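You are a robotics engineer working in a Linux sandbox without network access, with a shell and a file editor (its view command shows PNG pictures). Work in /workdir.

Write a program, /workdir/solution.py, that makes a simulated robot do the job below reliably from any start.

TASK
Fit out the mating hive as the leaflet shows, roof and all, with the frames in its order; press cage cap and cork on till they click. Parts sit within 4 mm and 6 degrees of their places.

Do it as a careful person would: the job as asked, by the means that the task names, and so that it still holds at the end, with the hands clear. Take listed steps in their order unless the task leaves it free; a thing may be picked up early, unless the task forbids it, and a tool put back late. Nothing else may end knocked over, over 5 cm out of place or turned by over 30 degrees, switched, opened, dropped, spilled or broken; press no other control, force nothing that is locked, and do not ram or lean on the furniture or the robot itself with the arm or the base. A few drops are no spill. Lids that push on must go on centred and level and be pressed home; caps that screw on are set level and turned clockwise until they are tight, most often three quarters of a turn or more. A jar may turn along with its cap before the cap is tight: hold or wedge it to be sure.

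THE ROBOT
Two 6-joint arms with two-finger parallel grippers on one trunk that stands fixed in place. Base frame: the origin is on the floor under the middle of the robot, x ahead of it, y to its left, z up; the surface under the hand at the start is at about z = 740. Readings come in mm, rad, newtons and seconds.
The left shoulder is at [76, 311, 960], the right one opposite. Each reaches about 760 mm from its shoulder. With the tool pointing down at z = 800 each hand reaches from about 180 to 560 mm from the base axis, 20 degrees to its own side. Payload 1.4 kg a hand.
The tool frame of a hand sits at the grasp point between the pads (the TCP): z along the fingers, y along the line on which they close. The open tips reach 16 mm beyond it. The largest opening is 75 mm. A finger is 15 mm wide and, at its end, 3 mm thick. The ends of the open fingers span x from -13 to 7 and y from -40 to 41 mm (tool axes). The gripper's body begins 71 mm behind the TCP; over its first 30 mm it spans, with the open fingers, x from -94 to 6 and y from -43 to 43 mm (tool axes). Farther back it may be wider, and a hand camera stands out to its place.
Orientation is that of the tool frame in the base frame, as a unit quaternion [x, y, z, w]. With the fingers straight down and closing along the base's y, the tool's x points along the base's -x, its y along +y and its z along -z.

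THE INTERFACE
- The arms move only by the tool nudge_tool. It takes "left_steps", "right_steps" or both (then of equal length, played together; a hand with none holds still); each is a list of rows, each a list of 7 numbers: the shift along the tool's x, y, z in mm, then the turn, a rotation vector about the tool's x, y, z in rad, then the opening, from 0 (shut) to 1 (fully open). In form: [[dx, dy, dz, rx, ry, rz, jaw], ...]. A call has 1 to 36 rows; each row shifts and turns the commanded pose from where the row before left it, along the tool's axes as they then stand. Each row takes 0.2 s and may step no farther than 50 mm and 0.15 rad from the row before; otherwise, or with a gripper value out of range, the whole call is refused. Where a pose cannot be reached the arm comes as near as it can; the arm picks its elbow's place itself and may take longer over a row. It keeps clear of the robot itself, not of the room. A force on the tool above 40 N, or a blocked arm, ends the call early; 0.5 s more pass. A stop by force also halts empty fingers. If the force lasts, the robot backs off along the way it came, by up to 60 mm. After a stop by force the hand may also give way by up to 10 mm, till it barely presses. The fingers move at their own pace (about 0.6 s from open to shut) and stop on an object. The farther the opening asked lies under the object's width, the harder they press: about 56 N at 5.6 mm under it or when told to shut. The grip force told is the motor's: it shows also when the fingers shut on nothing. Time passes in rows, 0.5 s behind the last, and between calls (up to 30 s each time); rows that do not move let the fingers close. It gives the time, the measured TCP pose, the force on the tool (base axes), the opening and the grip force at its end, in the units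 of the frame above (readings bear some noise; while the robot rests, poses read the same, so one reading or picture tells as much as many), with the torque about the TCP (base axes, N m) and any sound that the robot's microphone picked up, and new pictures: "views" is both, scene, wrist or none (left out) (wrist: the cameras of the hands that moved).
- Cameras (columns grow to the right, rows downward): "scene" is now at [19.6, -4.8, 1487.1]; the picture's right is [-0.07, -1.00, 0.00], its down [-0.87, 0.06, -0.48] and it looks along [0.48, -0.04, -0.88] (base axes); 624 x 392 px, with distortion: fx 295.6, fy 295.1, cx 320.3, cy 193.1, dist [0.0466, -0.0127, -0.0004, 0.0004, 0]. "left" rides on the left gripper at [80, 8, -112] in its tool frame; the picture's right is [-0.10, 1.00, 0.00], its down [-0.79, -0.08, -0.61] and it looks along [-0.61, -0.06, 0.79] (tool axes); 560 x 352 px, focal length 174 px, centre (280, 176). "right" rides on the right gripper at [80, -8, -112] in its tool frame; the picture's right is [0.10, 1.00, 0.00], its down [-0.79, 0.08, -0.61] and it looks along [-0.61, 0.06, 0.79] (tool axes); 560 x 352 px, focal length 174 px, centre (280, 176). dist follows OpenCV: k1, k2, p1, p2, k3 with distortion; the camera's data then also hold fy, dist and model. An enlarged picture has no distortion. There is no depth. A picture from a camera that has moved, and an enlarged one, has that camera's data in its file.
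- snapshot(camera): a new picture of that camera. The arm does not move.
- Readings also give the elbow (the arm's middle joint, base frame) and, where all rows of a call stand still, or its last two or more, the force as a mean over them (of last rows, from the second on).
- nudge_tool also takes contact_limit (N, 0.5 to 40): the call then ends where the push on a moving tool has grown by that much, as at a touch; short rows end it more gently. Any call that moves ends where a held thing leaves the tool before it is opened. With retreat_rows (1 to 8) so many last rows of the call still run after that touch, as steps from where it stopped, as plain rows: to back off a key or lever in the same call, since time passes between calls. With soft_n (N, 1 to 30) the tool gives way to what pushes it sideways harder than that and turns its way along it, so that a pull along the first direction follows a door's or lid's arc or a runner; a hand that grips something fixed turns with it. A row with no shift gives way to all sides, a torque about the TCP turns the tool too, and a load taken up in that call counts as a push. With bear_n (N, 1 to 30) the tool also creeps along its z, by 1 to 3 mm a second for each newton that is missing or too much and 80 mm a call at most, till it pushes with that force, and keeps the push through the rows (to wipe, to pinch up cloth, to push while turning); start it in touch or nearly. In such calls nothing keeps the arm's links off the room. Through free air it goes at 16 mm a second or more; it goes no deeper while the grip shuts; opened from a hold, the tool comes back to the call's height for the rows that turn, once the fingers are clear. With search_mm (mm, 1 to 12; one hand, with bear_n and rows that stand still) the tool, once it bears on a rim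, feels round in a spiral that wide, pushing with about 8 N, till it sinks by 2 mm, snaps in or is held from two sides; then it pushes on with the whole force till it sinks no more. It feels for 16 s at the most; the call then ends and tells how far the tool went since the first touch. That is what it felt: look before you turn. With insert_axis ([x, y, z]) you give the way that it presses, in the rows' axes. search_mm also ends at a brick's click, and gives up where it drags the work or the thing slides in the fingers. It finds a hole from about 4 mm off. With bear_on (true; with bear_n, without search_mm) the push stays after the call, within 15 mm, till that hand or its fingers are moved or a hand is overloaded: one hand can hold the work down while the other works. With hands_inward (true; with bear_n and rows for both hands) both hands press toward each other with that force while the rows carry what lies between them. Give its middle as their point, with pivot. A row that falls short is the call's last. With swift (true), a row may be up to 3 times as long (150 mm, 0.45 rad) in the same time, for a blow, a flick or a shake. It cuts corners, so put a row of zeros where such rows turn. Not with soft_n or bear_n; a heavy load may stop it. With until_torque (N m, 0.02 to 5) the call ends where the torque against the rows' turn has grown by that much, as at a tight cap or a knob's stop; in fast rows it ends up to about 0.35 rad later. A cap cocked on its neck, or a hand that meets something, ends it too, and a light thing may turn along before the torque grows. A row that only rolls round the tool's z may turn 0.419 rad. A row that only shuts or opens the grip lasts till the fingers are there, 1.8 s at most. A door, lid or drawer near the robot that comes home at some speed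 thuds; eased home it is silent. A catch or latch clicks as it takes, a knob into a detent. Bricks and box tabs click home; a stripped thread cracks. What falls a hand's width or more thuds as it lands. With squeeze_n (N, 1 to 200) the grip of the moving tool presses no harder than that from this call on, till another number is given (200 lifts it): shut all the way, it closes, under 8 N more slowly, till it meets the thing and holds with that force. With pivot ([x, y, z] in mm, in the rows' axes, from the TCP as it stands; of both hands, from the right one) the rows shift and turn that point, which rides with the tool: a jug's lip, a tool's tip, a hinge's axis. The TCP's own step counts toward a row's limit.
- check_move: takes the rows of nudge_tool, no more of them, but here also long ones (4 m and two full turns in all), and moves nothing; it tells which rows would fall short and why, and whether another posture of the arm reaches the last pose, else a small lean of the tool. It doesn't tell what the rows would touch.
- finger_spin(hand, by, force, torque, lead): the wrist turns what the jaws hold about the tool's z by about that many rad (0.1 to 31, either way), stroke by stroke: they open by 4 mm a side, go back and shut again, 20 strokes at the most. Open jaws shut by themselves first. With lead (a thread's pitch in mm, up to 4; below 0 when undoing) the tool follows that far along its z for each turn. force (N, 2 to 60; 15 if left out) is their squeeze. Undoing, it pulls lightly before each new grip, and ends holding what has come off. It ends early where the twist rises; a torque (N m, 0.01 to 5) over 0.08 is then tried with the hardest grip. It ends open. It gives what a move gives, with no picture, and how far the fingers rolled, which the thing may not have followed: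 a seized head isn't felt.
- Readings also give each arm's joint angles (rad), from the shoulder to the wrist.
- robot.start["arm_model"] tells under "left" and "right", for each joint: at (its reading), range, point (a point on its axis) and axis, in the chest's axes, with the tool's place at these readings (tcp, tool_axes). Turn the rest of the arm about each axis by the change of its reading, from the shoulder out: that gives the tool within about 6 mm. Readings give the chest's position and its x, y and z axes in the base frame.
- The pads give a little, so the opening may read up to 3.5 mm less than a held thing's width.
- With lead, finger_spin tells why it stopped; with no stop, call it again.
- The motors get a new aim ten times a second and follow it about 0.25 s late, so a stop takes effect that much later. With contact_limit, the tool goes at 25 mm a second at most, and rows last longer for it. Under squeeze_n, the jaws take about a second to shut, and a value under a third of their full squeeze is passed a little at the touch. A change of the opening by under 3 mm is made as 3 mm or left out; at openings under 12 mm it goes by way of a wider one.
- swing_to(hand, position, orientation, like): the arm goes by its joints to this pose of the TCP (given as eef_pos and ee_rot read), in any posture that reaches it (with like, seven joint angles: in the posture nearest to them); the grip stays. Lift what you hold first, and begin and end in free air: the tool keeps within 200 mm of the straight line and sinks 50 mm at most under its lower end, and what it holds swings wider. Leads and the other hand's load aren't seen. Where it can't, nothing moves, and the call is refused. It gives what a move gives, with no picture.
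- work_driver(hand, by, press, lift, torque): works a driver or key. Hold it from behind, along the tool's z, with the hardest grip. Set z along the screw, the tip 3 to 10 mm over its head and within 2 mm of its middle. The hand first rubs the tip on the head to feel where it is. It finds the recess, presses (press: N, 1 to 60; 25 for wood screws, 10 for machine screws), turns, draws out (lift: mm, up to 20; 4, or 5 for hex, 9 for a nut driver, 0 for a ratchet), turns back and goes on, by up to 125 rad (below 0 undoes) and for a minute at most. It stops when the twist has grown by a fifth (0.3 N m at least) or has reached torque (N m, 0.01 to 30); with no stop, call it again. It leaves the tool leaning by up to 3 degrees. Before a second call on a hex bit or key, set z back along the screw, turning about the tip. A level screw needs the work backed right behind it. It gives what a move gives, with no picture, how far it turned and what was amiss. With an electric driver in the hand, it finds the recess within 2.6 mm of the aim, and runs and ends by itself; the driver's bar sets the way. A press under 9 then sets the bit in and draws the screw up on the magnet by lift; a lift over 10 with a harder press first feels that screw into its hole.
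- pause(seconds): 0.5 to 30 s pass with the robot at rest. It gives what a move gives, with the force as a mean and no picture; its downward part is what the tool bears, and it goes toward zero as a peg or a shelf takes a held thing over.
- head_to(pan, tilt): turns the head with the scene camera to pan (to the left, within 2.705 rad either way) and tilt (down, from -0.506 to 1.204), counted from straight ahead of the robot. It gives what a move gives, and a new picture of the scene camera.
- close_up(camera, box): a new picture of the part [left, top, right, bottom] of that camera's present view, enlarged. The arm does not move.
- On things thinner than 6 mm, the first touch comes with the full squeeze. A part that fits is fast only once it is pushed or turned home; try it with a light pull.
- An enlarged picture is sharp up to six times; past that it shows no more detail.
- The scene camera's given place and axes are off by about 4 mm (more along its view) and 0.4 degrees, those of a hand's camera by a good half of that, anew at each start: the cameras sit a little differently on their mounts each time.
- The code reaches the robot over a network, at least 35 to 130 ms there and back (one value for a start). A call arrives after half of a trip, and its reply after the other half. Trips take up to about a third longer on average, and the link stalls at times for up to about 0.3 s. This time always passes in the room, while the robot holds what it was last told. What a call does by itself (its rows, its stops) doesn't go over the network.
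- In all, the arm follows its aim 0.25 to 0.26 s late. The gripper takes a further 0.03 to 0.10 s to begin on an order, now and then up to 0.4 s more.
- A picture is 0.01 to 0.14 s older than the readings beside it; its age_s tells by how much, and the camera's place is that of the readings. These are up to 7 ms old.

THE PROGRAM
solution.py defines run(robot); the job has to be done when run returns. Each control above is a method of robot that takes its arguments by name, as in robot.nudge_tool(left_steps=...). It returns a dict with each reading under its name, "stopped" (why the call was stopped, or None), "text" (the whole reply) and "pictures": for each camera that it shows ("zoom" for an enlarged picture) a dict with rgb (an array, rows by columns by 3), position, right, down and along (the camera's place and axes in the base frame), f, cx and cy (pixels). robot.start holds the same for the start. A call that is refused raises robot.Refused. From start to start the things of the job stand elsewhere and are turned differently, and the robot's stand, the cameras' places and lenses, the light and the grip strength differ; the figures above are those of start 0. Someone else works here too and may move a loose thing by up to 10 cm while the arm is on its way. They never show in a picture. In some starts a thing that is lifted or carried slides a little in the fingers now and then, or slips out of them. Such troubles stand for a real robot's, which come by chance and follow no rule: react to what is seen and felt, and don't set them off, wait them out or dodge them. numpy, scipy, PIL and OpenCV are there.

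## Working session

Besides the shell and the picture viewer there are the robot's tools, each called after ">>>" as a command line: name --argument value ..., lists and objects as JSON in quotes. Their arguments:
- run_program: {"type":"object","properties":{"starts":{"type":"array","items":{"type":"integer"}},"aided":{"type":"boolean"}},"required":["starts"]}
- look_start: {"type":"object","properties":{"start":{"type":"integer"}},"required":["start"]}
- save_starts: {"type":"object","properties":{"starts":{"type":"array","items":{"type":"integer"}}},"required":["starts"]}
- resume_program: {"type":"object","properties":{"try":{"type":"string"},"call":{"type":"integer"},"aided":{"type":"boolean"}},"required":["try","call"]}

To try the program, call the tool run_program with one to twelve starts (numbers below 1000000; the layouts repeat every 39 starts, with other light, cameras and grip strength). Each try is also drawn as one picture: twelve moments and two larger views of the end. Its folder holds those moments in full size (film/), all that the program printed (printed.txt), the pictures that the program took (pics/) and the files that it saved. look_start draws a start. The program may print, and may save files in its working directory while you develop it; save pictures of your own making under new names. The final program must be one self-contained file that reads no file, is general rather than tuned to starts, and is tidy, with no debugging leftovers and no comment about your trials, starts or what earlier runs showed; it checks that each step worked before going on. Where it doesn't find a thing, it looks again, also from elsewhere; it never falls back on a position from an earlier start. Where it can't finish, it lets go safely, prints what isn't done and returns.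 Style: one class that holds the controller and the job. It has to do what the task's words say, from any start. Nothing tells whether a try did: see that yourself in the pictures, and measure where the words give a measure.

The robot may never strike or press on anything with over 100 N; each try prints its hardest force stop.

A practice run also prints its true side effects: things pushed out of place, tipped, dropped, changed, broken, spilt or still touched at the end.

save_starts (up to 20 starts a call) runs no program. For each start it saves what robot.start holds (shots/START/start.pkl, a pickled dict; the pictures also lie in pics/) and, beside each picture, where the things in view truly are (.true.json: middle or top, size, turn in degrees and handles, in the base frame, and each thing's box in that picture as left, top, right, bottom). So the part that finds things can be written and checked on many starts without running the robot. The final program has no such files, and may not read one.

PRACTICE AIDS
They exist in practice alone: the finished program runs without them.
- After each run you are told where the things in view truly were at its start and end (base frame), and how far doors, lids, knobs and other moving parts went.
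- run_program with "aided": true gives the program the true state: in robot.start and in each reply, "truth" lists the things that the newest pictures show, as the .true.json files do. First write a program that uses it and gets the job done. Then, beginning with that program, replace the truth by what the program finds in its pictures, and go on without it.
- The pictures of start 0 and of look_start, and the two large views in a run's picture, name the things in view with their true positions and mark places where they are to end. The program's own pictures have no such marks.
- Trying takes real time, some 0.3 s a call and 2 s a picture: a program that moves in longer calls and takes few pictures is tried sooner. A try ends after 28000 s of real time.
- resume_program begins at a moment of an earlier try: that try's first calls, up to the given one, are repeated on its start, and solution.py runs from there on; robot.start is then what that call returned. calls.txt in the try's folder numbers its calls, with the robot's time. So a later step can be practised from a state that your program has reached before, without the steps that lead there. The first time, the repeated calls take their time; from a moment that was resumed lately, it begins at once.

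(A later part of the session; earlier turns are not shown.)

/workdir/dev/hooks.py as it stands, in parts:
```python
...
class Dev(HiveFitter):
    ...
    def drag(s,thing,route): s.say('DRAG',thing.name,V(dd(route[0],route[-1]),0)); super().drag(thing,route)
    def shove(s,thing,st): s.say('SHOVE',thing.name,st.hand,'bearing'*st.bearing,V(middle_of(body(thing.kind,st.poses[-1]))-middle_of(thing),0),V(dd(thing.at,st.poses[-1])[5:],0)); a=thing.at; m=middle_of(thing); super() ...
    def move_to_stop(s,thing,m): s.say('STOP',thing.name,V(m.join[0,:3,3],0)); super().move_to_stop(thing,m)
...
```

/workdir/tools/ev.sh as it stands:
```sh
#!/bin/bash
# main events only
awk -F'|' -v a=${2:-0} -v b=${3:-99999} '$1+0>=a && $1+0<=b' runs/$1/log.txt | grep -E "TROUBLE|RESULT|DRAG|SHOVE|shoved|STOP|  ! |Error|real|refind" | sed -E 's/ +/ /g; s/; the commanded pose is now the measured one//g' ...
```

```bash
cd /workdir; cat src/75_handle.py src/77_slide.py src/68_control.py
```

```text
    # ------------------------------------------------------------ taking and putting

    def pinch(self, thing, move):
        """Brings the fingers round a thing and shuts them."""
        arm, self.at_hand = self.arms[move.hand], (grasps_of(thing.kind), move.tool)
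        self.travel(arm, thing.at @ move.tool @ BACKING[-1], move.openings[0])
        self.sight(arm, thing)
        weights = miss_weights((thing.at @ move.tool)[:3, 2], 0.7, 25)
        self.glide(arm, [thing.at @ move.tool @ BACKING[2]])
        self.settle(arm, thing.at @ move.tool @ BACKING[2], 8 * Z, weights, 2.5, 2)
        self.sight(arm, thing, focus=around(thing.at @ move.tool, 45))
        goal = thing.at @ move.tool
        self.settle(arm, goal @ BACKING[2], 8 * Z, weights, 1.6, 4)
        for target in (goal @ BACKING[1], goal):
            self.glide(arm, [target], 6, no_loads)
            if (inverse(target) @ tool_of(arm))[2, 3] < -7:
                raise RuntimeError(f"the fingers met something by the {thing.name}")
        self.settle(arm, goal, 8 * Z, weights, 1.6, 3)
        self.set_jaws(arm, 0)
        if abs(arm.opening - move.width + 1) > min(3.5, move.width / 2 + 0.5):
            raise RuntimeError(f"the {thing.name} isn't between the fingers")
        return arm

    def take(self, thing, move):
        """Grasps a thing and lifts it clear."""
        arm = self.pinch(thing, move)
        off = inverse(tool_of(arm)) @ thing.at @ move.tool
        thing.base = None
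        arm.held, arm.width, arm.origin, arm.way_out = thing, arm.opening, move, []
        arm.grip = arm.first_grip = pose(off[:3, 3] * [1, 0, 1], turn_of(off) * Y) @ inverse(move.tool)
        if len(move.leave) > 1:
            self.glide(arm, pose(move.leave[1:, :3, 3] - move.leave[0, :3, 3]) @ tool_of(arm))
        return arm

    def let_go(self, arm, opening):
        """Opens the fingers and draws them back."""
        self.relax(arm)
        arm.held = None
        self.set_jaws(arm, opening)
        arm.sag, arm.jump = np.zeros(6), JUMP
        back = tool_of(arm) @ BACKING
        balls = carry_balls(back, hand_balls(arm.hand, arm.opening))
        margins = np.minimum(gaps(balls, self.obstacles(), 2.0).min(1), off_robot(balls) - 8)
        free = np.minimum.accumulate((solve(arm.hand, back)[1] > -0.03) & (margins > margins[0] - 3))
        if free[1]:
            self.glide(arm, back[free][1:])

    def feed(self, arm, at, point, lag=5.5):
        """Brings the held thing to a pose, in short strides at first; gives how far a point of it has stayed behind."""
        goal, point = at @ inverse(arm.grip), carry(arm.grip, point)
        way = carry(goal, point) - carry(tool_of(arm), point)
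        length, weights = np.linalg.norm(way), miss_weights(Z, 1, max(np.linalg.norm(arm.held.shape.half), 40))

        def behind(target):
            return (carry(target, point) - carry(tool_of(arm), point)) @ unit(way)

        for done in [*(done for done in (3, 6, 9, 12) if done < length - 2), length]:
            target = pose((done - length) * unit(way)) @ goal
            if behind(target) > 14:
                self.glide(arm, [pose(-4 * unit(way)) @ target], 8, no_loads)
            for _ in range(2 * int(behind(target) < 16)):
                self.nudge(arm, np.linspace(arm.aim, correction(arm, target, point, weights).aim, 3)[1:])
                if behind(target) < lag - 1.3:
                    break
            else:
                break
        return behind(goal)

    def press(self, arm, force, till_click):
        """Pushes with the fingers, harder and harder up to a force."""
        start, postures = arm.aim, arm.q + offsets_of(arm)
        for newtons in np.arange(np.linalg.norm(force), 0, -6)[::-1]:
            if till_click and clicked(self.heard):
                break
            aim = start + give(arm.hand, postures, wrench_at(tool_of(arm)[:3, 3], newtons * unit(force)))
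            try:
                self.nudge(arm, [(arm.aim + aim) / 2, aim, aim])
            except RuntimeError:
                break

    def set_down(self, arm, way, opening):
        """Puts the held thing on the table, or back where it was."""
        thing = arm.held
        self.travel(arm, way[-1] @ inverse(arm.grip))
        for attempt in range(3):
            if attempt:
                self.relax(arm)
                self.glide(arm, [way[-1] @ inverse(arm.grip)], 8, no_loads)
            self.look(arm, with_head=bool(attempt))
            self.settle(arm, way[-1] @ inverse(arm.grip), carry(arm.grip, thing.shape.middle), miss_weights(Z, 0.3, 60), 2.5, 3)
            if self.feed(arm, pose(-2.5 * Z) @ way[0], thing.shape.middle) < 11:
                break
        self.let_go(arm, opening)
        thing.at = pose((middle_of(thing) - carry(way[0], thing.shape.middle)) * [1, 1, 0]) @ way[0]
        self.sight(arm, thing)

    def line_up(self, arm, target, at, point, weights, within):
        """Looks and corrects till a point of the held thing stays where a pose in a target's axes wants it."""
        for turn in range(4):
            goal, tip = target.at @ at @ inverse(arm.grip), carry(arm.grip, point)
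            if turn and correction(arm, goal, tip, weights).miss < 1.3 * within:
                break
            self.settle(arm, goal, tip, weights, within if turn else 2.5)
            if turn < 3:
                focus = np.r_[corners_of(arm.held), around(arm.held.at @ pose(point), 40)]
                self.look(arm, focus, with_head=True, unsure=target)

    def insert(self, arm, part, way, gates, engaged):
        """Brings the held part in along its way (in its base's axes); where it catches, it is drawn back and aimed anew."""
        thing, base, radius = arm.held, self.things[part.base], np.linalg.norm(arm.held.shape.half[:2])
        aside, outward = np.array([X, np.cross(X, part.outward)]), base.at[:3, :3] @ part.outward
        weights, home = miss_weights(outward, 0.4, max(radius, 15)), np.allclose(way[0, :3, 3], part.seat[:3, 3], atol=1)
        self.heard, arm.way_out = "", base.at @ way
        for gate in sorted(gates, reverse=True):
            point, beyond = gates[gate], max([other for other in gates if other < gate], default=0)
            target = self.things[part.guide] if part.guide and beyond else base
            marks = way if target is base else inverse(SEATS[target.name]) @ way
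            for attempt in range(4):
                dither = pose(1.1 * attempt ** 0.5 * np.array([np.cos(2.4 * attempt), np.sin(2.4 * attempt)]) @ aside)
                if attempt:
                    depth = (carry(target.at @ marks[gate], point) - carry(thing.at, point)) @ outward
                    self.relax(arm)
                    self.glide(arm, [pose(depth * outward) @ tool_of(arm)], 8, no_loads)
                elif engaged:
                    squared = base.at @ way[0]
                    squared[:3, 3] += carry(thing.at, point) - carry(squared, point)
                    self.glide(arm, [squared @ inverse(arm.grip)], 4, no_loads)
                elif gate == max(gates):
                    self.glide(arm, [target.at @ marks[gate] @ inverse(arm.grip)], 8, no_loads)
                if attempt or not engaged:
                    self.line_up(arm, target, dither @ marks[gate], point, weights, 1.5 if radius > 120 or beyond else 1.0)
                    if gate > beyond + 1:
                        self.glide(arm, target.at @ dither @ marks[gate - 1:beyond:-1] @ inverse(arm.grip), 3, no_loads)
                end = marks[beyond] if beyond else pose(-1.5 * part.outward) @ dither @ marks[0]
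                if self.feed(arm, target.at @ end, point, part.lag) < part.lag:
                    break
            else:
                raise RuntimeError(f"the {thing.name} doesn't go in")
        if home:
            self.press(arm, -part.push * outward, part.push == CLICKING_PUSH)
        if part.push == CLICKING_PUSH:
            if not clicked(self.heard):
                raise RuntimeError(f"the {thing.name} doesn't click")
            self.clicked.add(part.name)
        if part.name == "crown board":
            self.line_up(arm, base, way[0], 0 * Z, miss_weights(Z, 0, radius), 1.2)

    # ------------------------------------------------------------ sliding

    def drag(self, thing, route):
        """Pinches a thing and slides it along as much of a route as one hold allows."""
        stroke = choose_stroke(thing.kind, route, self.obstacles(thing) + self.riders(thing)[1:])
        if not stroke:
            raise RuntimeError(f"no hand can slide the {thing.name}")
        arm = self.pinch(thing, stroke)
        grip = inverse(tool_of(arm)) @ thing.at
        try:
            self.glide(arm, stroke.join[1:] @ inverse(grip), 8,
                       lambda tools: drag_loads(thing.kind, tools @ grip, carry(tools, 10 * Z)))
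        finally:
            at = tool_of(arm) @ grip
            self.shift(thing, pose((*at[:2, 3], TABLE), heading(at) * Z))
        self.let_go(arm, stroke.openings[1])
        self.sight(arm, thing)

    def shove(self, thing, stroke):
        """Moves a thing with a stroke of the shut fingers."""
        arm, self.at_hand = self.arms[stroke.hand], (stroke.options, stroke.tool)
        way, change = inverse(thing.at) @ stroke.way, inverse(stroke.poses[0]) @ stroke.poses[-1]
        above = pose(8 * Z * stroke.bearing)
        self.travel(arm, above @ stroke.way[0] @ BACKING[-1], 0)
        self.sight(arm, thing)
        way = thing.at @ way
        self.glide(arm, [above @ way[0] @ BACKING[1]], 8)
        self.settle(arm, above @ way[0] @ BACKING[1], 12 * Z, miss_weights(Z, 1, 15), 2, 3)
        self.glide(arm, [above @ way[0], way[0]], 5, no_loads)
        direction = unit((way[-1] - way[0])[:3, 3])
        force = RUBS.get(thing.kind, 0.3) * direction + stroke.bearing * BEARING * (0.6 * direction - Z)
        self.glide(arm, way[1:], 6, lambda tools: wrench_at(carry(tools, 12 * Z), force))
        start, thing.at = thing.at, thing.at @ change
        self.relax(arm)
        self.glide(arm, above @ pose(-5 * direction * (not stroke.bearing)) @ tool_of(arm) @ BACKING[[0, 1, 3]])
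        result = self.look(arm, with_head=True, unsure=thing, guesses=between(start, thing.at, [0.75, 0.5, 0]))
        if support(result, thing) < WELL_BORNE + 0.15:
            self.refind(thing, result.views, 70)
        if mismatch(thing.kind, thing.at, start) < mismatch(thing.kind, thing.at, start @ change):
            shun(*self.at_hand)
# ---------------------------------------------------------------- steering a soft arm
# An arm's error has 18 parts: each joint's fixed offset and passing drift, then its camera's shift and turn.

SLACK = np.array([0.25, 1.1, 0.9, 1.1, 0.8, 0.85]) * DEG  # how far friction holds each joint behind its aim
JUMP = np.array([0.1, 0.17, 0.2, 0.27, 0.13, 0.12]) * DEG  # how unevenly each joint slips
MOST_LEAD = 5 * DEG  # how far an aim may run ahead of a joint that is held back
STIFFNESS = np.array([80e3, 80e3, 80e3, 10e3, 10e3, 10e3])  # N mm a rad
DRIFT = 0.4 * DEG
ERROR_SPREADS = np.r_[np.array([1.0, 1.8, 2.0, 2.2, 2.0, 2.2]) * DEG, np.full(6, DRIFT), 2, 2, 2, np.full(3, 0.3 * DEG)]
JOINT_CHOICES = np.array(list(product((0, 1), repeat=6)), float)


def joints_of(reply, hand):
    q, side = reply[hand + "_joint angles"], SIDE[hand]
    return np.array([-side * q[0], q[1], q[3], q[4], side * (q[5] - np.pi / 2), -side * q[6]])


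def new_arm(hand, start):
    q = joints_of(start, hand)
    usual = solve(hand, pose((400, 150 * SIDE[hand], 820), (0, np.pi, 0)))[0]
    tip = np.c_[point_rates(hand, usual, forward(hand, usual)[:3, 3])[:3], np.zeros((3, 12))]
    return Record(hand=hand, q=q, aim=q, slack=SLACK, jump=JUMP, sag=np.zeros(6), jaw=FULL_OPENING, opening=FULL_OPENING,
                  mount=inverse(forward(hand, q)) @ camera_pose(start["pictures"][hand]), error=np.zeros(18),
                  doubt=np.linalg.inv(np.diag(ERROR_SPREADS ** -2.0) + tip.T @ tip / 7 ** 2), table=TABLE_TONE,
                  lens=view_of(start["pictures"][hand], pose()), parked=False, calibrated=False,
                  held=None, width=0.0, grip=None, first_grip=None, origin=None, way_out=[])


def offsets_of(arm):
    return arm.error[:6] + arm.error[6:12]


def tool_of(arm):
    return forward(arm.hand, arm.q + offsets_of(arm))


def eye_of(arm):
    return tool_of(arm) @ arm.mount @ pose(arm.error[12:15], arm.error[15:])


def note_posture(arm, q):
    """Takes new joint readings; the drift of a joint that has moved is no longer known."""
    kept = np.r_[np.ones(6), np.exp(-np.abs(q - arm.q) / 0.15), np.ones(6)]
    arm.q, arm.error = q, arm.error * kept
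    arm.doubt = arm.doubt * np.outer(kept, kept) + np.diag((1 - kept ** 2) * DRIFT ** 2 + (0.015 * ERROR_SPREADS) ** 2)


def eye_play(arm):
    """The twists by which a hand's camera may be off, and the arm's error that goes with each."""
    joints = joint_twists(arm.hand, arm.q + offsets_of(arm))
    rates = np.c_[joints, joints, freedoms(eye_of(arm), np.ones(6))]
    twists = np.linalg.cholesky(rates @ arm.doubt @ rates.T)
    return twists, np.linalg.solve(twists, rates @ arm.doubt).T


def point_rates(hand, q, point):
    """How each joint shifts a point that rides on the tool, and how it turns the tool."""
    twists = joint_twists(hand, q)
    return np.r_[twists[:3] + np.cross(twists[3:].T, point).T, twists[3:]]


def within_limits(aims, margin=0.012):
    return np.clip(aims, np.maximum(JOINT_LOW + margin, [-9, -9, ELBOW_CRANK + 0.1, -9, -9, -9]), JOINT_HIGH - margin)


def postures_for(arm, tools):
    """Postures that bring the TCP to the places of some poses, turned as near to them as the joints allow."""
    reached = tools
    for _ in range(5):
        reached = np.concatenate([reached[..., :3], tools[..., 3:]], -1)
        postures = within_limits(solve(arm.hand, reached)[0] - offsets_of(arm), 0.035) + offsets_of(arm)
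        reached = forward(arm.hand, postures)
    misses = inverse(tools) @ reached
    if np.linalg.norm(misses[:, :3, 3], axis=1).max() > 8 or np.linalg.norm(turn_of(misses), axis=1).max() > 14 * DEG:
        raise RuntimeError(f"the {arm.hand} arm doesn't reach")
    return postures


def rows_through(poses, jaw):
    """Rows for nudge_tool that lead through poses."""
    rows = []
    for start, end in zip(poses, poses[1:]):
        count = int(max(np.linalg.norm(end[:3, 3] - start[:3, 3]) / 48, np.linalg.norm(turn_of(inverse(start) @ end)) / 0.145))
        marks = between(start, end, np.linspace(0, 1, count + 2))
        steps = inverse(marks[:-1]) @ marks[1:]
        rows += np.c_[steps[:, :3, 3], turn_of(steps), np.full(count + 1, jaw / FULL_OPENING)].tolist()
    return rows


def paced(hand, path, speed):
    """A posture for each row along a path, at a speed in mm a row, easing in and out."""
    lengths = np.r_[0, np.cumsum(span(hand, path[:-1], path[1:]) + 1e-6)]
    tools = forward(hand, path)
    travel = max(np.linalg.norm(np.diff(tools[:, :3, 3], axis=0), axis=1).sum(), 0.6 * lengths[-1])
    count = int(travel / speed) + 2
    strides = np.minimum(np.arange(count) + 0.8, np.arange(count)[::-1] + 0.5).clip(max=2.5)
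    marks = np.cumsum(strides) / strides.sum() * lengths[-1]
    return np.array([np.interp(marks, lengths, angles) for angles in path.T]).T


def aims_for(arm, path):
    """Aims that run ahead of a path by as much as friction holds the joints back; and how each joint ends."""
    reached, senses = arm.q, [np.zeros(6)]
    for q in path:
        moved = np.abs(q - reached) > 0.0014
        senses.append(np.where(moved, np.sign(q - reached), senses[-1]))
        reached = np.where(moved, q, reached)
    senses = np.array(senses[1:] + senses[-1:])
    leads = np.where(senses == 0, 0.6 * (arm.aim - arm.q - arm.sag), senses * arm.slack)
    leads[0] *= 0.75
    return np.r_[[arm.q], path] + arm.sag + leads, senses[-1]


def give(hand, q, wrench):
    """How far the aim must lie beyond a posture for the tool to exert a wrench."""
    return wrench @ joint_twists(hand, q) / STIFFNESS


def no_loads(tools):
    return np.zeros((len(tools), 6))


def clicked(heard):
    return "snap" in heard or "click" in heard


def correction(arm, goal, point, weights):
    """The weighted miss of a point on the tool, and the turns and the aim that mend it with the joints that suit best."""
    at = tool_of(arm)
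    miss = weights @ np.r_[carry(goal, point) - carry(at, point), turn_of(goal @ inverse(at))]
    rates = weights @ point_rates(arm.hand, arm.q + offsets_of(arm), carry(at, point))
    chosen = rates * JOINT_CHOICES[:, None]
    turns = np.linalg.solve(np.swapaxes(chosen, 1, 2) @ chosen + 60 * np.eye(6), (miss @ chosen)[..., None])[..., 0]
    senses, lead = np.sign(turns), (arm.aim - arm.q - arm.sag).clip(-MOST_LEAD, MOST_LEAD)
    leads = np.where(senses == 0, 0.6 * lead, np.where(lead * senses > 0.6 * arm.slack, lead, 0.7 * senses * arm.slack))
    aims = arm.q + turns + arm.sag + leads
    possible = turns + (within_limits(aims) - aims) * JOINT_CHOICES
    left = ((miss - possible @ rates.T) ** 2).sum(1) + 0.5 * JOINT_CHOICES @ ((rates * arm.jump) ** 2).sum(0)
    best = 1 + left[1:].argmin()
    return Record(miss=np.linalg.norm(miss), turns=turns[best], aim=aims[best])


def miss_weights(axis, along, radius):
    """Weights for a miss: less along an axis than across it, and a turn counts by how far it moves a radius."""
    weights = np.diag([1.0, 1, 1, radius, radius, radius])
    weights[:3, :3] -= (1 - along) * np.outer(axis, axis)
    return weights
```

>>> run_program --starts '[20,29,9,0]' --aided true

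```text
start 20: the program ran to its end; ended at 86 s after 43 calls; force stops 0; side effects: none; picture: runs/029_start20/film.png
truly, at the start (base frame, mm): hive box middle [436.0, 50.0, 807.0], turned -90.0 degrees; landing board middle [545.0, 288.0, 753.0], turned -9.0 degrees; mouse guard middle [428.0, 572.0, 745.0], turned 158.0 degrees; foundation frame middle [366.0, 400.0, 797.0], turned -88.0 degrees; brood frame middle [369.0, 320.0, 797.0], turned -88.0 degrees; brood frame middle [364.0, 440.0, 797.0], turned -88.0 degrees; honey frame middle [367.0, 360.0, 797.0], turned -88.0 degrees; frame feeder middle [370.0, 265.0, 797.0], turned -88.0 degrees; feeder float middle [295.0, 87.0, 782.0], turned -1.0 degrees; crown board middle [325.0, -298.0, 755.0], turned -91.0 degrees; queen cage middle [530.0, 500.0, 776.0], turned 41.0 degrees; hive roof middle [546.0, -264.0, 773.0], turned -99.0 degrees; cage cap middle [363.0, -111.0, 746.0], turned -8.0 degrees; feed cork middle [258.0, 177.0, 752.0], turned -6.0 degrees; frame rack middle [367.0, 350.0, 787.0], turned -88.0 degrees; parts block middle [550.0, 410.0, 752.0], turned -90.0 degrees
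truly, at the end (base frame, mm): hive box middle [436.0, 50.0, 807.0], turned -90.0 degrees; landing board middle [545.0, 288.0, 753.0], turned -9.0 degrees; mouse guard middle [428.0, 572.0, 745.0], turned 158.0 degrees; foundation frame middle [366.0, 400.0, 797.0], turned -88.0 degrees; brood frame middle [369.0, 320.0, 797.0], turned -88.0 degrees; brood frame middle [364.0, 440.0, 797.0], turned -88.0 degrees; honey frame middle [367.0, 360.0, 797.0], turned -88.0 degrees; frame feeder middle [370.0, 265.0, 797.0], turned -88.0 degrees; feeder float middle [333.0, 585.0, 782.0], turned -179.0 degrees; crown board middle [325.0, -298.0, 755.0], turned -91.0 degrees; queen cage middle [530.0, 500.0, 776.0], turned 41.0 degrees; hive roof middle [546.0, -264.0, 773.0], turned -99.0 degrees; cage cap middle [363.0, -111.0, 746.0], turned -8.0 degrees; feed cork middle [258.0, 177.0, 752.0], turned -6.0 degrees; frame rack middle [367.0, 350.0, 787.0], turned -88.0 degrees; parts block middle [550.0, 410.0, 752.0], turned -90.0 degrees
CRASH ng.at,st.poses[-1])[5:],0)); a=thing.at; m=middle_of(thing); super().shove(thing,st); s.say('  shoved',V(middle_of(thing)-m,0),V(dd(a,thing.at)[5:],0))
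                                                            ~~~~~~~~~^~~~~~~~~~~
TypeError: can't multiply sequence by non-int of type 'numpy.bool'

start 29: the program ran to its end; ended at 1304 s after 966 calls; force stops 0; side effects: none; picture: runs/029_start29/film.png
truly, at the start (base frame, mm): hive box middle [434.0, -48.0, 807.0], turned -90.0 degrees; landing board middle [582.0, 79.0, 753.0], turned 94.0 degrees; foundation frame middle [399.0, 285.0, 797.0], turned -103.0 degrees; brood frame middle [381.0, 207.0, 797.0], turned -103.0 degrees; brood frame middle [408.0, 324.0, 797.0], turned -103.0 degrees; honey frame middle [390.0, 246.0, 797.0], turned -103.0 degrees; frame feeder middle [368.0, 153.0, 797.0], turned -103.0 degrees; feeder float middle [278.0, -96.0, 782.0], turned 151.0 degrees; crown board middle [320.0, -463.0, 755.0], turned 93.0 degrees; queen cage middle [297.0, 412.0, 776.0], turned -44.0 degrees; hive roof middle [534.0, -331.0, 773.0], turned -82.0 degrees; feed cork middle [332.0, -273.0, 752.0], turned 49.0 degrees; frame rack middle [387.0, 236.0, 787.0], turned -103.0 degrees; parts block middle [550.0, 310.0, 752.0], turned -90.0 degrees
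truly, at the end (base frame, mm): hive box middle [413.0, -137.0, 807.0], turned -151.0 degrees; landing board middle [377.0, -71.0, 759.0], turned -151.0 degrees; mouse guard middle [369.0, -59.0, 794.0], turned -151.0 degrees; crown board middle [413.0, -142.0, 890.0], turned -151.0 degrees; queen cage middle [419.0, -95.0, 861.0], turned 27.0 degrees; hive roof middle [538.0, -339.0, 773.0], turned -81.0 degrees; cage cap middle [607.0, -116.0, 746.0], turned 132.0 degrees; feed cork middle [367.0, -211.0, 885.0], turned 150.0 degrees
Trouble: the landing board doesn't go in.
Trouble: no hand can bring the cap to its place.
Trouble: no hand can bring the cap to its place.
Trouble: no hand can bring the cap to its place.
Trouble: no hand can bring the cap to its place.
Trouble: no hand can bring the cap to its place.
Trouble: no hand can bring the cap to its place.
Trouble: no hand can bring the cap to its place.
Trouble: no hand can bring the cap to its place.
Not fitted: cap, roof.

start 9: the program ran to its end; ended at 829 s after 384 calls; force stops 1, the hardest at 42 N; side effects: none; picture: runs/029_start9/film.png
truly, at the start (base frame, mm): hive box middle [409.0, 9.0, 807.0], turned -100.0 degrees; landing board middle [477.0, 230.0, 753.0], turned 93.0 degrees; mouse guard middle [516.0, 478.0, 760.0], turned -114.0 degrees; foundation frame middle [305.0, 433.0, 797.0], turned -86.0 degrees; brood frame middle [311.0, 353.0, 797.0], turned -86.0 degrees; brood frame middle [303.0, 473.0, 797.0], turned -86.0 degrees; honey frame middle [308.0, 393.0, 797.0], turned -86.0 degrees; frame feeder middle [315.0, 299.0, 797.0], turned -86.0 degrees; feeder float middle [236.0, 149.0, 782.0], turned 128.0 degrees; crown board middle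 [304.0, -292.0, 755.0], turned -88.0 degrees; queen cage middle [589.0, 183.0, 776.0], turned 51.0 degrees; hive roof middle [555.0, -331.0, 773.0], turned -7.0 degrees; cage cap middle [605.0, -154.0, 746.0], turned 107.0 degrees; feed cork middle [236.0, -18.0, 752.0], turned -166.0 degrees; frame rack middle [309.0, 383.0, 787.0], turned -86.0 degrees; parts block middle [461.0, 443.0, 752.0], turned -88.0 degrees
truly, at the end (base frame, mm): hive box middle [362.0, -4.0, 807.0], turned -171.0 degrees; landing board middle [351.0, 71.0, 759.0], turned -171.0 degrees; mouse guard middle [493.0, 497.0, 760.0], turned -64.0 degrees; foundation frame middle [306.0, 433.0, 797.0], turned -86.0 degrees; brood frame middle [311.0, 354.0, 797.0], turned -86.0 degrees; brood frame middle [303.0, 473.0, 797.0], turned -86.0 degrees; honey frame middle [308.0, 393.0, 797.0], turned -86.0 degrees; frame feeder middle [352.0, 576.0, 787.0], turned -120.0 degrees; feeder float middle [236.0, 149.0, 782.0], turned 128.0 degrees; crown board middle [304.0, -292.0, 755.0], turned -88.0 degrees; queen cage middle [475.0, 579.0, 777.0], turned -180.0 degrees; hive roof middle [555.0, -331.0, 773.0], turned -7.0 degrees; cage cap middle [605.0, -154.0, 746.0], turned 107.0 degrees; feed cork middle [354.0, -461.0, 752.0], turned 60.0 degrees; frame rack middle [309.0, 383.0, 787.0], turned -86.0 degrees; parts block middle [456.0, 445.0, 752.0], turned -91.0 degrees
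Trouble: nothing is seen of the guard.
Trouble: the landing board isn't where it was.
Trouble: the left arm was stopped in row 8 (left hand): the force on the tool passed its limit at 42 N (the readings are from after the stop); the commanded pose is now the measured one.
Trouble: no hand can bring the guard to its place.
Trouble: no hand can bring the guard to its place.
Trouble: no hand can bring the guard to its place.
Trouble: no hand can bring the guard to its place.
Trouble: no hand can bring the guard to its place.
Trouble: no hand can bring the guard to its place.
Trouble: no hand can bring the guard to its place.
Trouble: no hand can bring the guard to its place.
Not fitted: guard, foundation frame, brood frame, second brood frame, honey frame, feeder, float, crown board, cage, cork, cap, roof.

start 0: the program ran to its end; ended at 116 s after 52 calls; force stops 0; side effects: none; picture: runs/029_start0/film.png
truly, at the start (base frame, mm): hive box middle [496.0, 12.0, 807.0], turned -83.0 degrees; landing board middle [617.0, 245.0, 753.0], turned 170.0 degrees; mouse guard middle [760.0, 351.0, 745.0], turned -179.0 degrees; foundation frame middle [457.0, 357.0, 797.0], turned -97.0 degrees; brood frame middle [447.0, 278.0, 797.0], turned -97.0 degrees; brood frame middle [462.0, 397.0, 797.0], turned -97.0 degrees; honey frame middle [452.0, 317.0, 797.0], turned -97.0 degrees; frame feeder middle [321.0, 204.0, 787.0], turned 1.0 degrees; feeder float middle [642.0, -65.0, 782.0], turned 1.0 degrees; crown board middle [378.0, -388.0, 755.0], turned -86.0 degrees; queen cage middle [659.0, 61.0, 776.0], turned 108.0 degrees; hive roof middle [653.0, -393.0, 773.0], turned -35.0 degrees; cage cap middle [436.0, -223.0, 746.0], turned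 62.0 degrees; feed cork middle [345.0, -88.0, 752.0], turned -13.0 degrees; frame rack middle [451.0, 307.0, 787.0], turned -97.0 degrees; parts block middle [600.0, 360.0, 752.0], turned -90.0 degrees
truly, at the end (base frame, mm): hive box middle [496.0, 12.0, 807.0], turned -83.0 degrees; landing board middle [617.0, 245.0, 753.0], turned 170.0 degrees; mouse guard middle [760.0, 351.0, 745.0], turned -179.0 degrees; foundation frame middle [457.0, 357.0, 797.0], turned -97.0 degrees; brood frame middle [447.0, 278.0, 797.0], turned -97.0 degrees; brood frame middle [462.0, 397.0, 797.0], turned -97.0 degrees; honey frame middle [452.0, 317.0, 797.0], turned -97.0 degrees; frame feeder middle [321.0, 204.0, 787.0], turned 1.0 degrees; feeder float middle [642.0, -65.0, 782.0], turned 1.0 degrees; crown board middle [378.0, -388.0, 755.0], turned -86.0 degrees; queen cage middle [659.0, 61.0, 776.0], turned 108.0 degrees; hive roof middle [653.0, -393.0, 773.0], turned -35.0 degrees; cage cap middle [436.0, -223.0, 746.0], turned 62.0 degrees; feed cork middle [516.0, -275.0, 752.0], turned 113.0 degrees; leaflet middle [834.0, 16.0, 873.0], turned -84.0 degrees
CRASH ng.at,st.poses[-1])[5:],0)); a=thing.at; m=middle_of(thing); super().shove(thing,st); s.say('  shoved',V(middle_of(thing)-m,0),V(dd(a,thing.at)[5:],0))
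                                                            ~~~~~~~~~^~~~~~~~~~~
TypeError: can't multiply sequence by non-int of type 'numpy.bool'
```

```bash
cd /workdir; sed -i "s/'bearing'\*st.bearing/'bearing'*int(st.bearing)/" dev/hooks.py; tools/ev.sh 029_start29 | cut -c1-120; echo; tools/ev.sh 029_start9
```

```text
19|41 STOP float [430 460 740]
44|88 DRAG box [-60 -40 0 0 0 -60]
50|100 refind box 0.47 [2 0 0 0 0 0] err[-2.7 1.3 0.5]
61|123 STOP landing board [550 140 740]
87|168 STOP landing board [350 500 740]
258|404 TROUBLE the landing board doesn't go in
281|439 STOP landing board [270 20 740]
345|537 RESULT landing board True [-0.2 0 0] [0 0 -0.1]
390|599 RESULT guard False [-0.2 -5.1 24.4] [13 0.4 0.1]
414|637 RESULT guard True [0.7 -0.6 0] [0 0 0.2]
467|703 RESULT foundation frame True [-0.7 -0.3 0] [0 0 0.1]
522|764 RESULT brood frame True [-0.3 1.4 0] [0 0 -0.2]
577|827 RESULT second brood frame True [-0.5 1.2 0] [0 0 -0.1]
641|898 RESULT honey frame True [0.1 -0.9 0] [0 0 -0.2]
641|898 STOP feeder [390 40 740]
708|984 RESULT feeder True [0.1 0.4 0] [0 0 -0.1]
759|1049 RESULT float True [-0.3 -1.5 0] [0 0 -0.1]
761|1056 RESULT foundation frame True [-0.2 -0.2 0] [0 0 0.1]
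762|1056 RESULT brood frame True [-0.4 1.4 0] [0 0 -0.2]
763|1056 RESULT second brood frame True [-0.7 1 0] [0 0 -0.2]
764|1056 RESULT honey frame True [0 -1 0] [0 0 -0.3]
765|1056 RESULT feeder True [-0.3 0.3 0] [0 0 -0.2]
795|1090 RESULT crown board True [-0.1 -0.6 0] [0 0 0.4]
795|1090 STOP cage [330 40 740]
851|1177 RESULT cage True [-0.4 0.7 0] [0 0 -2.4]
851|1177 STOP cork [350 -480 740]
854|1186 refind cork 0.40 [0 0 0 0 0 -2] err[-3.2 -0.1 0]
907|1262 ! nudge_tool None ['heard: snap']
912|1266 RESULT cork True [0 0 0] [0 0 0]
912|1266 TROUBLE no hand can bring the cap to its place
924|1281 TROUBLE no hand can bring the cap to its place
931|1281 TROUBLE no hand can bring the cap to its place
938|1281 TROUBLE no hand can bring the cap to its place
945|1281 TROUBLE no hand can bring the cap to its place
952|1281 TROUBLE no hand can bring the cap to its place
959|1281 TROUBLE no hand can bring the cap to its place
966|1281 TROUBLE no hand can bring the cap to its place
966|1281 real 1315 cpu 108

39|170 TROUBLE nothing is seen of the guard
83|353 STOP cage [470 580 740]
109|400 STOP landing board [550 400 740]
112|414 refind landing board 0.54 [-23 -47 0 0 0 1] err[-7.6 -0.4 0]
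112|414 TROUBLE the landing board isn't where it was
124|424 STOP landing board [550 400 740]
150|474 DRAG box [80 120 0 0 0 -96]
166|515 STOP cork [350 -460 740]
191|559 DRAG box [-120 -120 0 0 0 24]
205|607 STOP feeder [350 580 740]
229|646 STOP landing board [490 200 740]
272|702 ! nudge_tool stopped in row 8 (left hand): the force on the tool passed its limit at 42 N (the readings are from after the
273|703 TROUBLE the left arm was stopped in row 8 (left hand): the force on the tool passed its limit at 42 N (the readings are fr
330|782 RESULT landing board True [-0.4 0 0] [0 0 0.1]
330|782 TROUBLE no hand can bring the guard to its place
342|797 TROUBLE no hand can bring the guard to its place
349|797 TROUBLE no hand can bring the guard to its place
356|797 TROUBLE no hand can bring the guard to its place
363|797 TROUBLE no hand can bring the guard to its place
370|797 TROUBLE no hand can bring the guard to its place
377|797 TROUBLE no hand can bring the guard to its place
384|797 TROUBLE no hand can bring the guard to its place
384|797 real 1051 cpu 445
```

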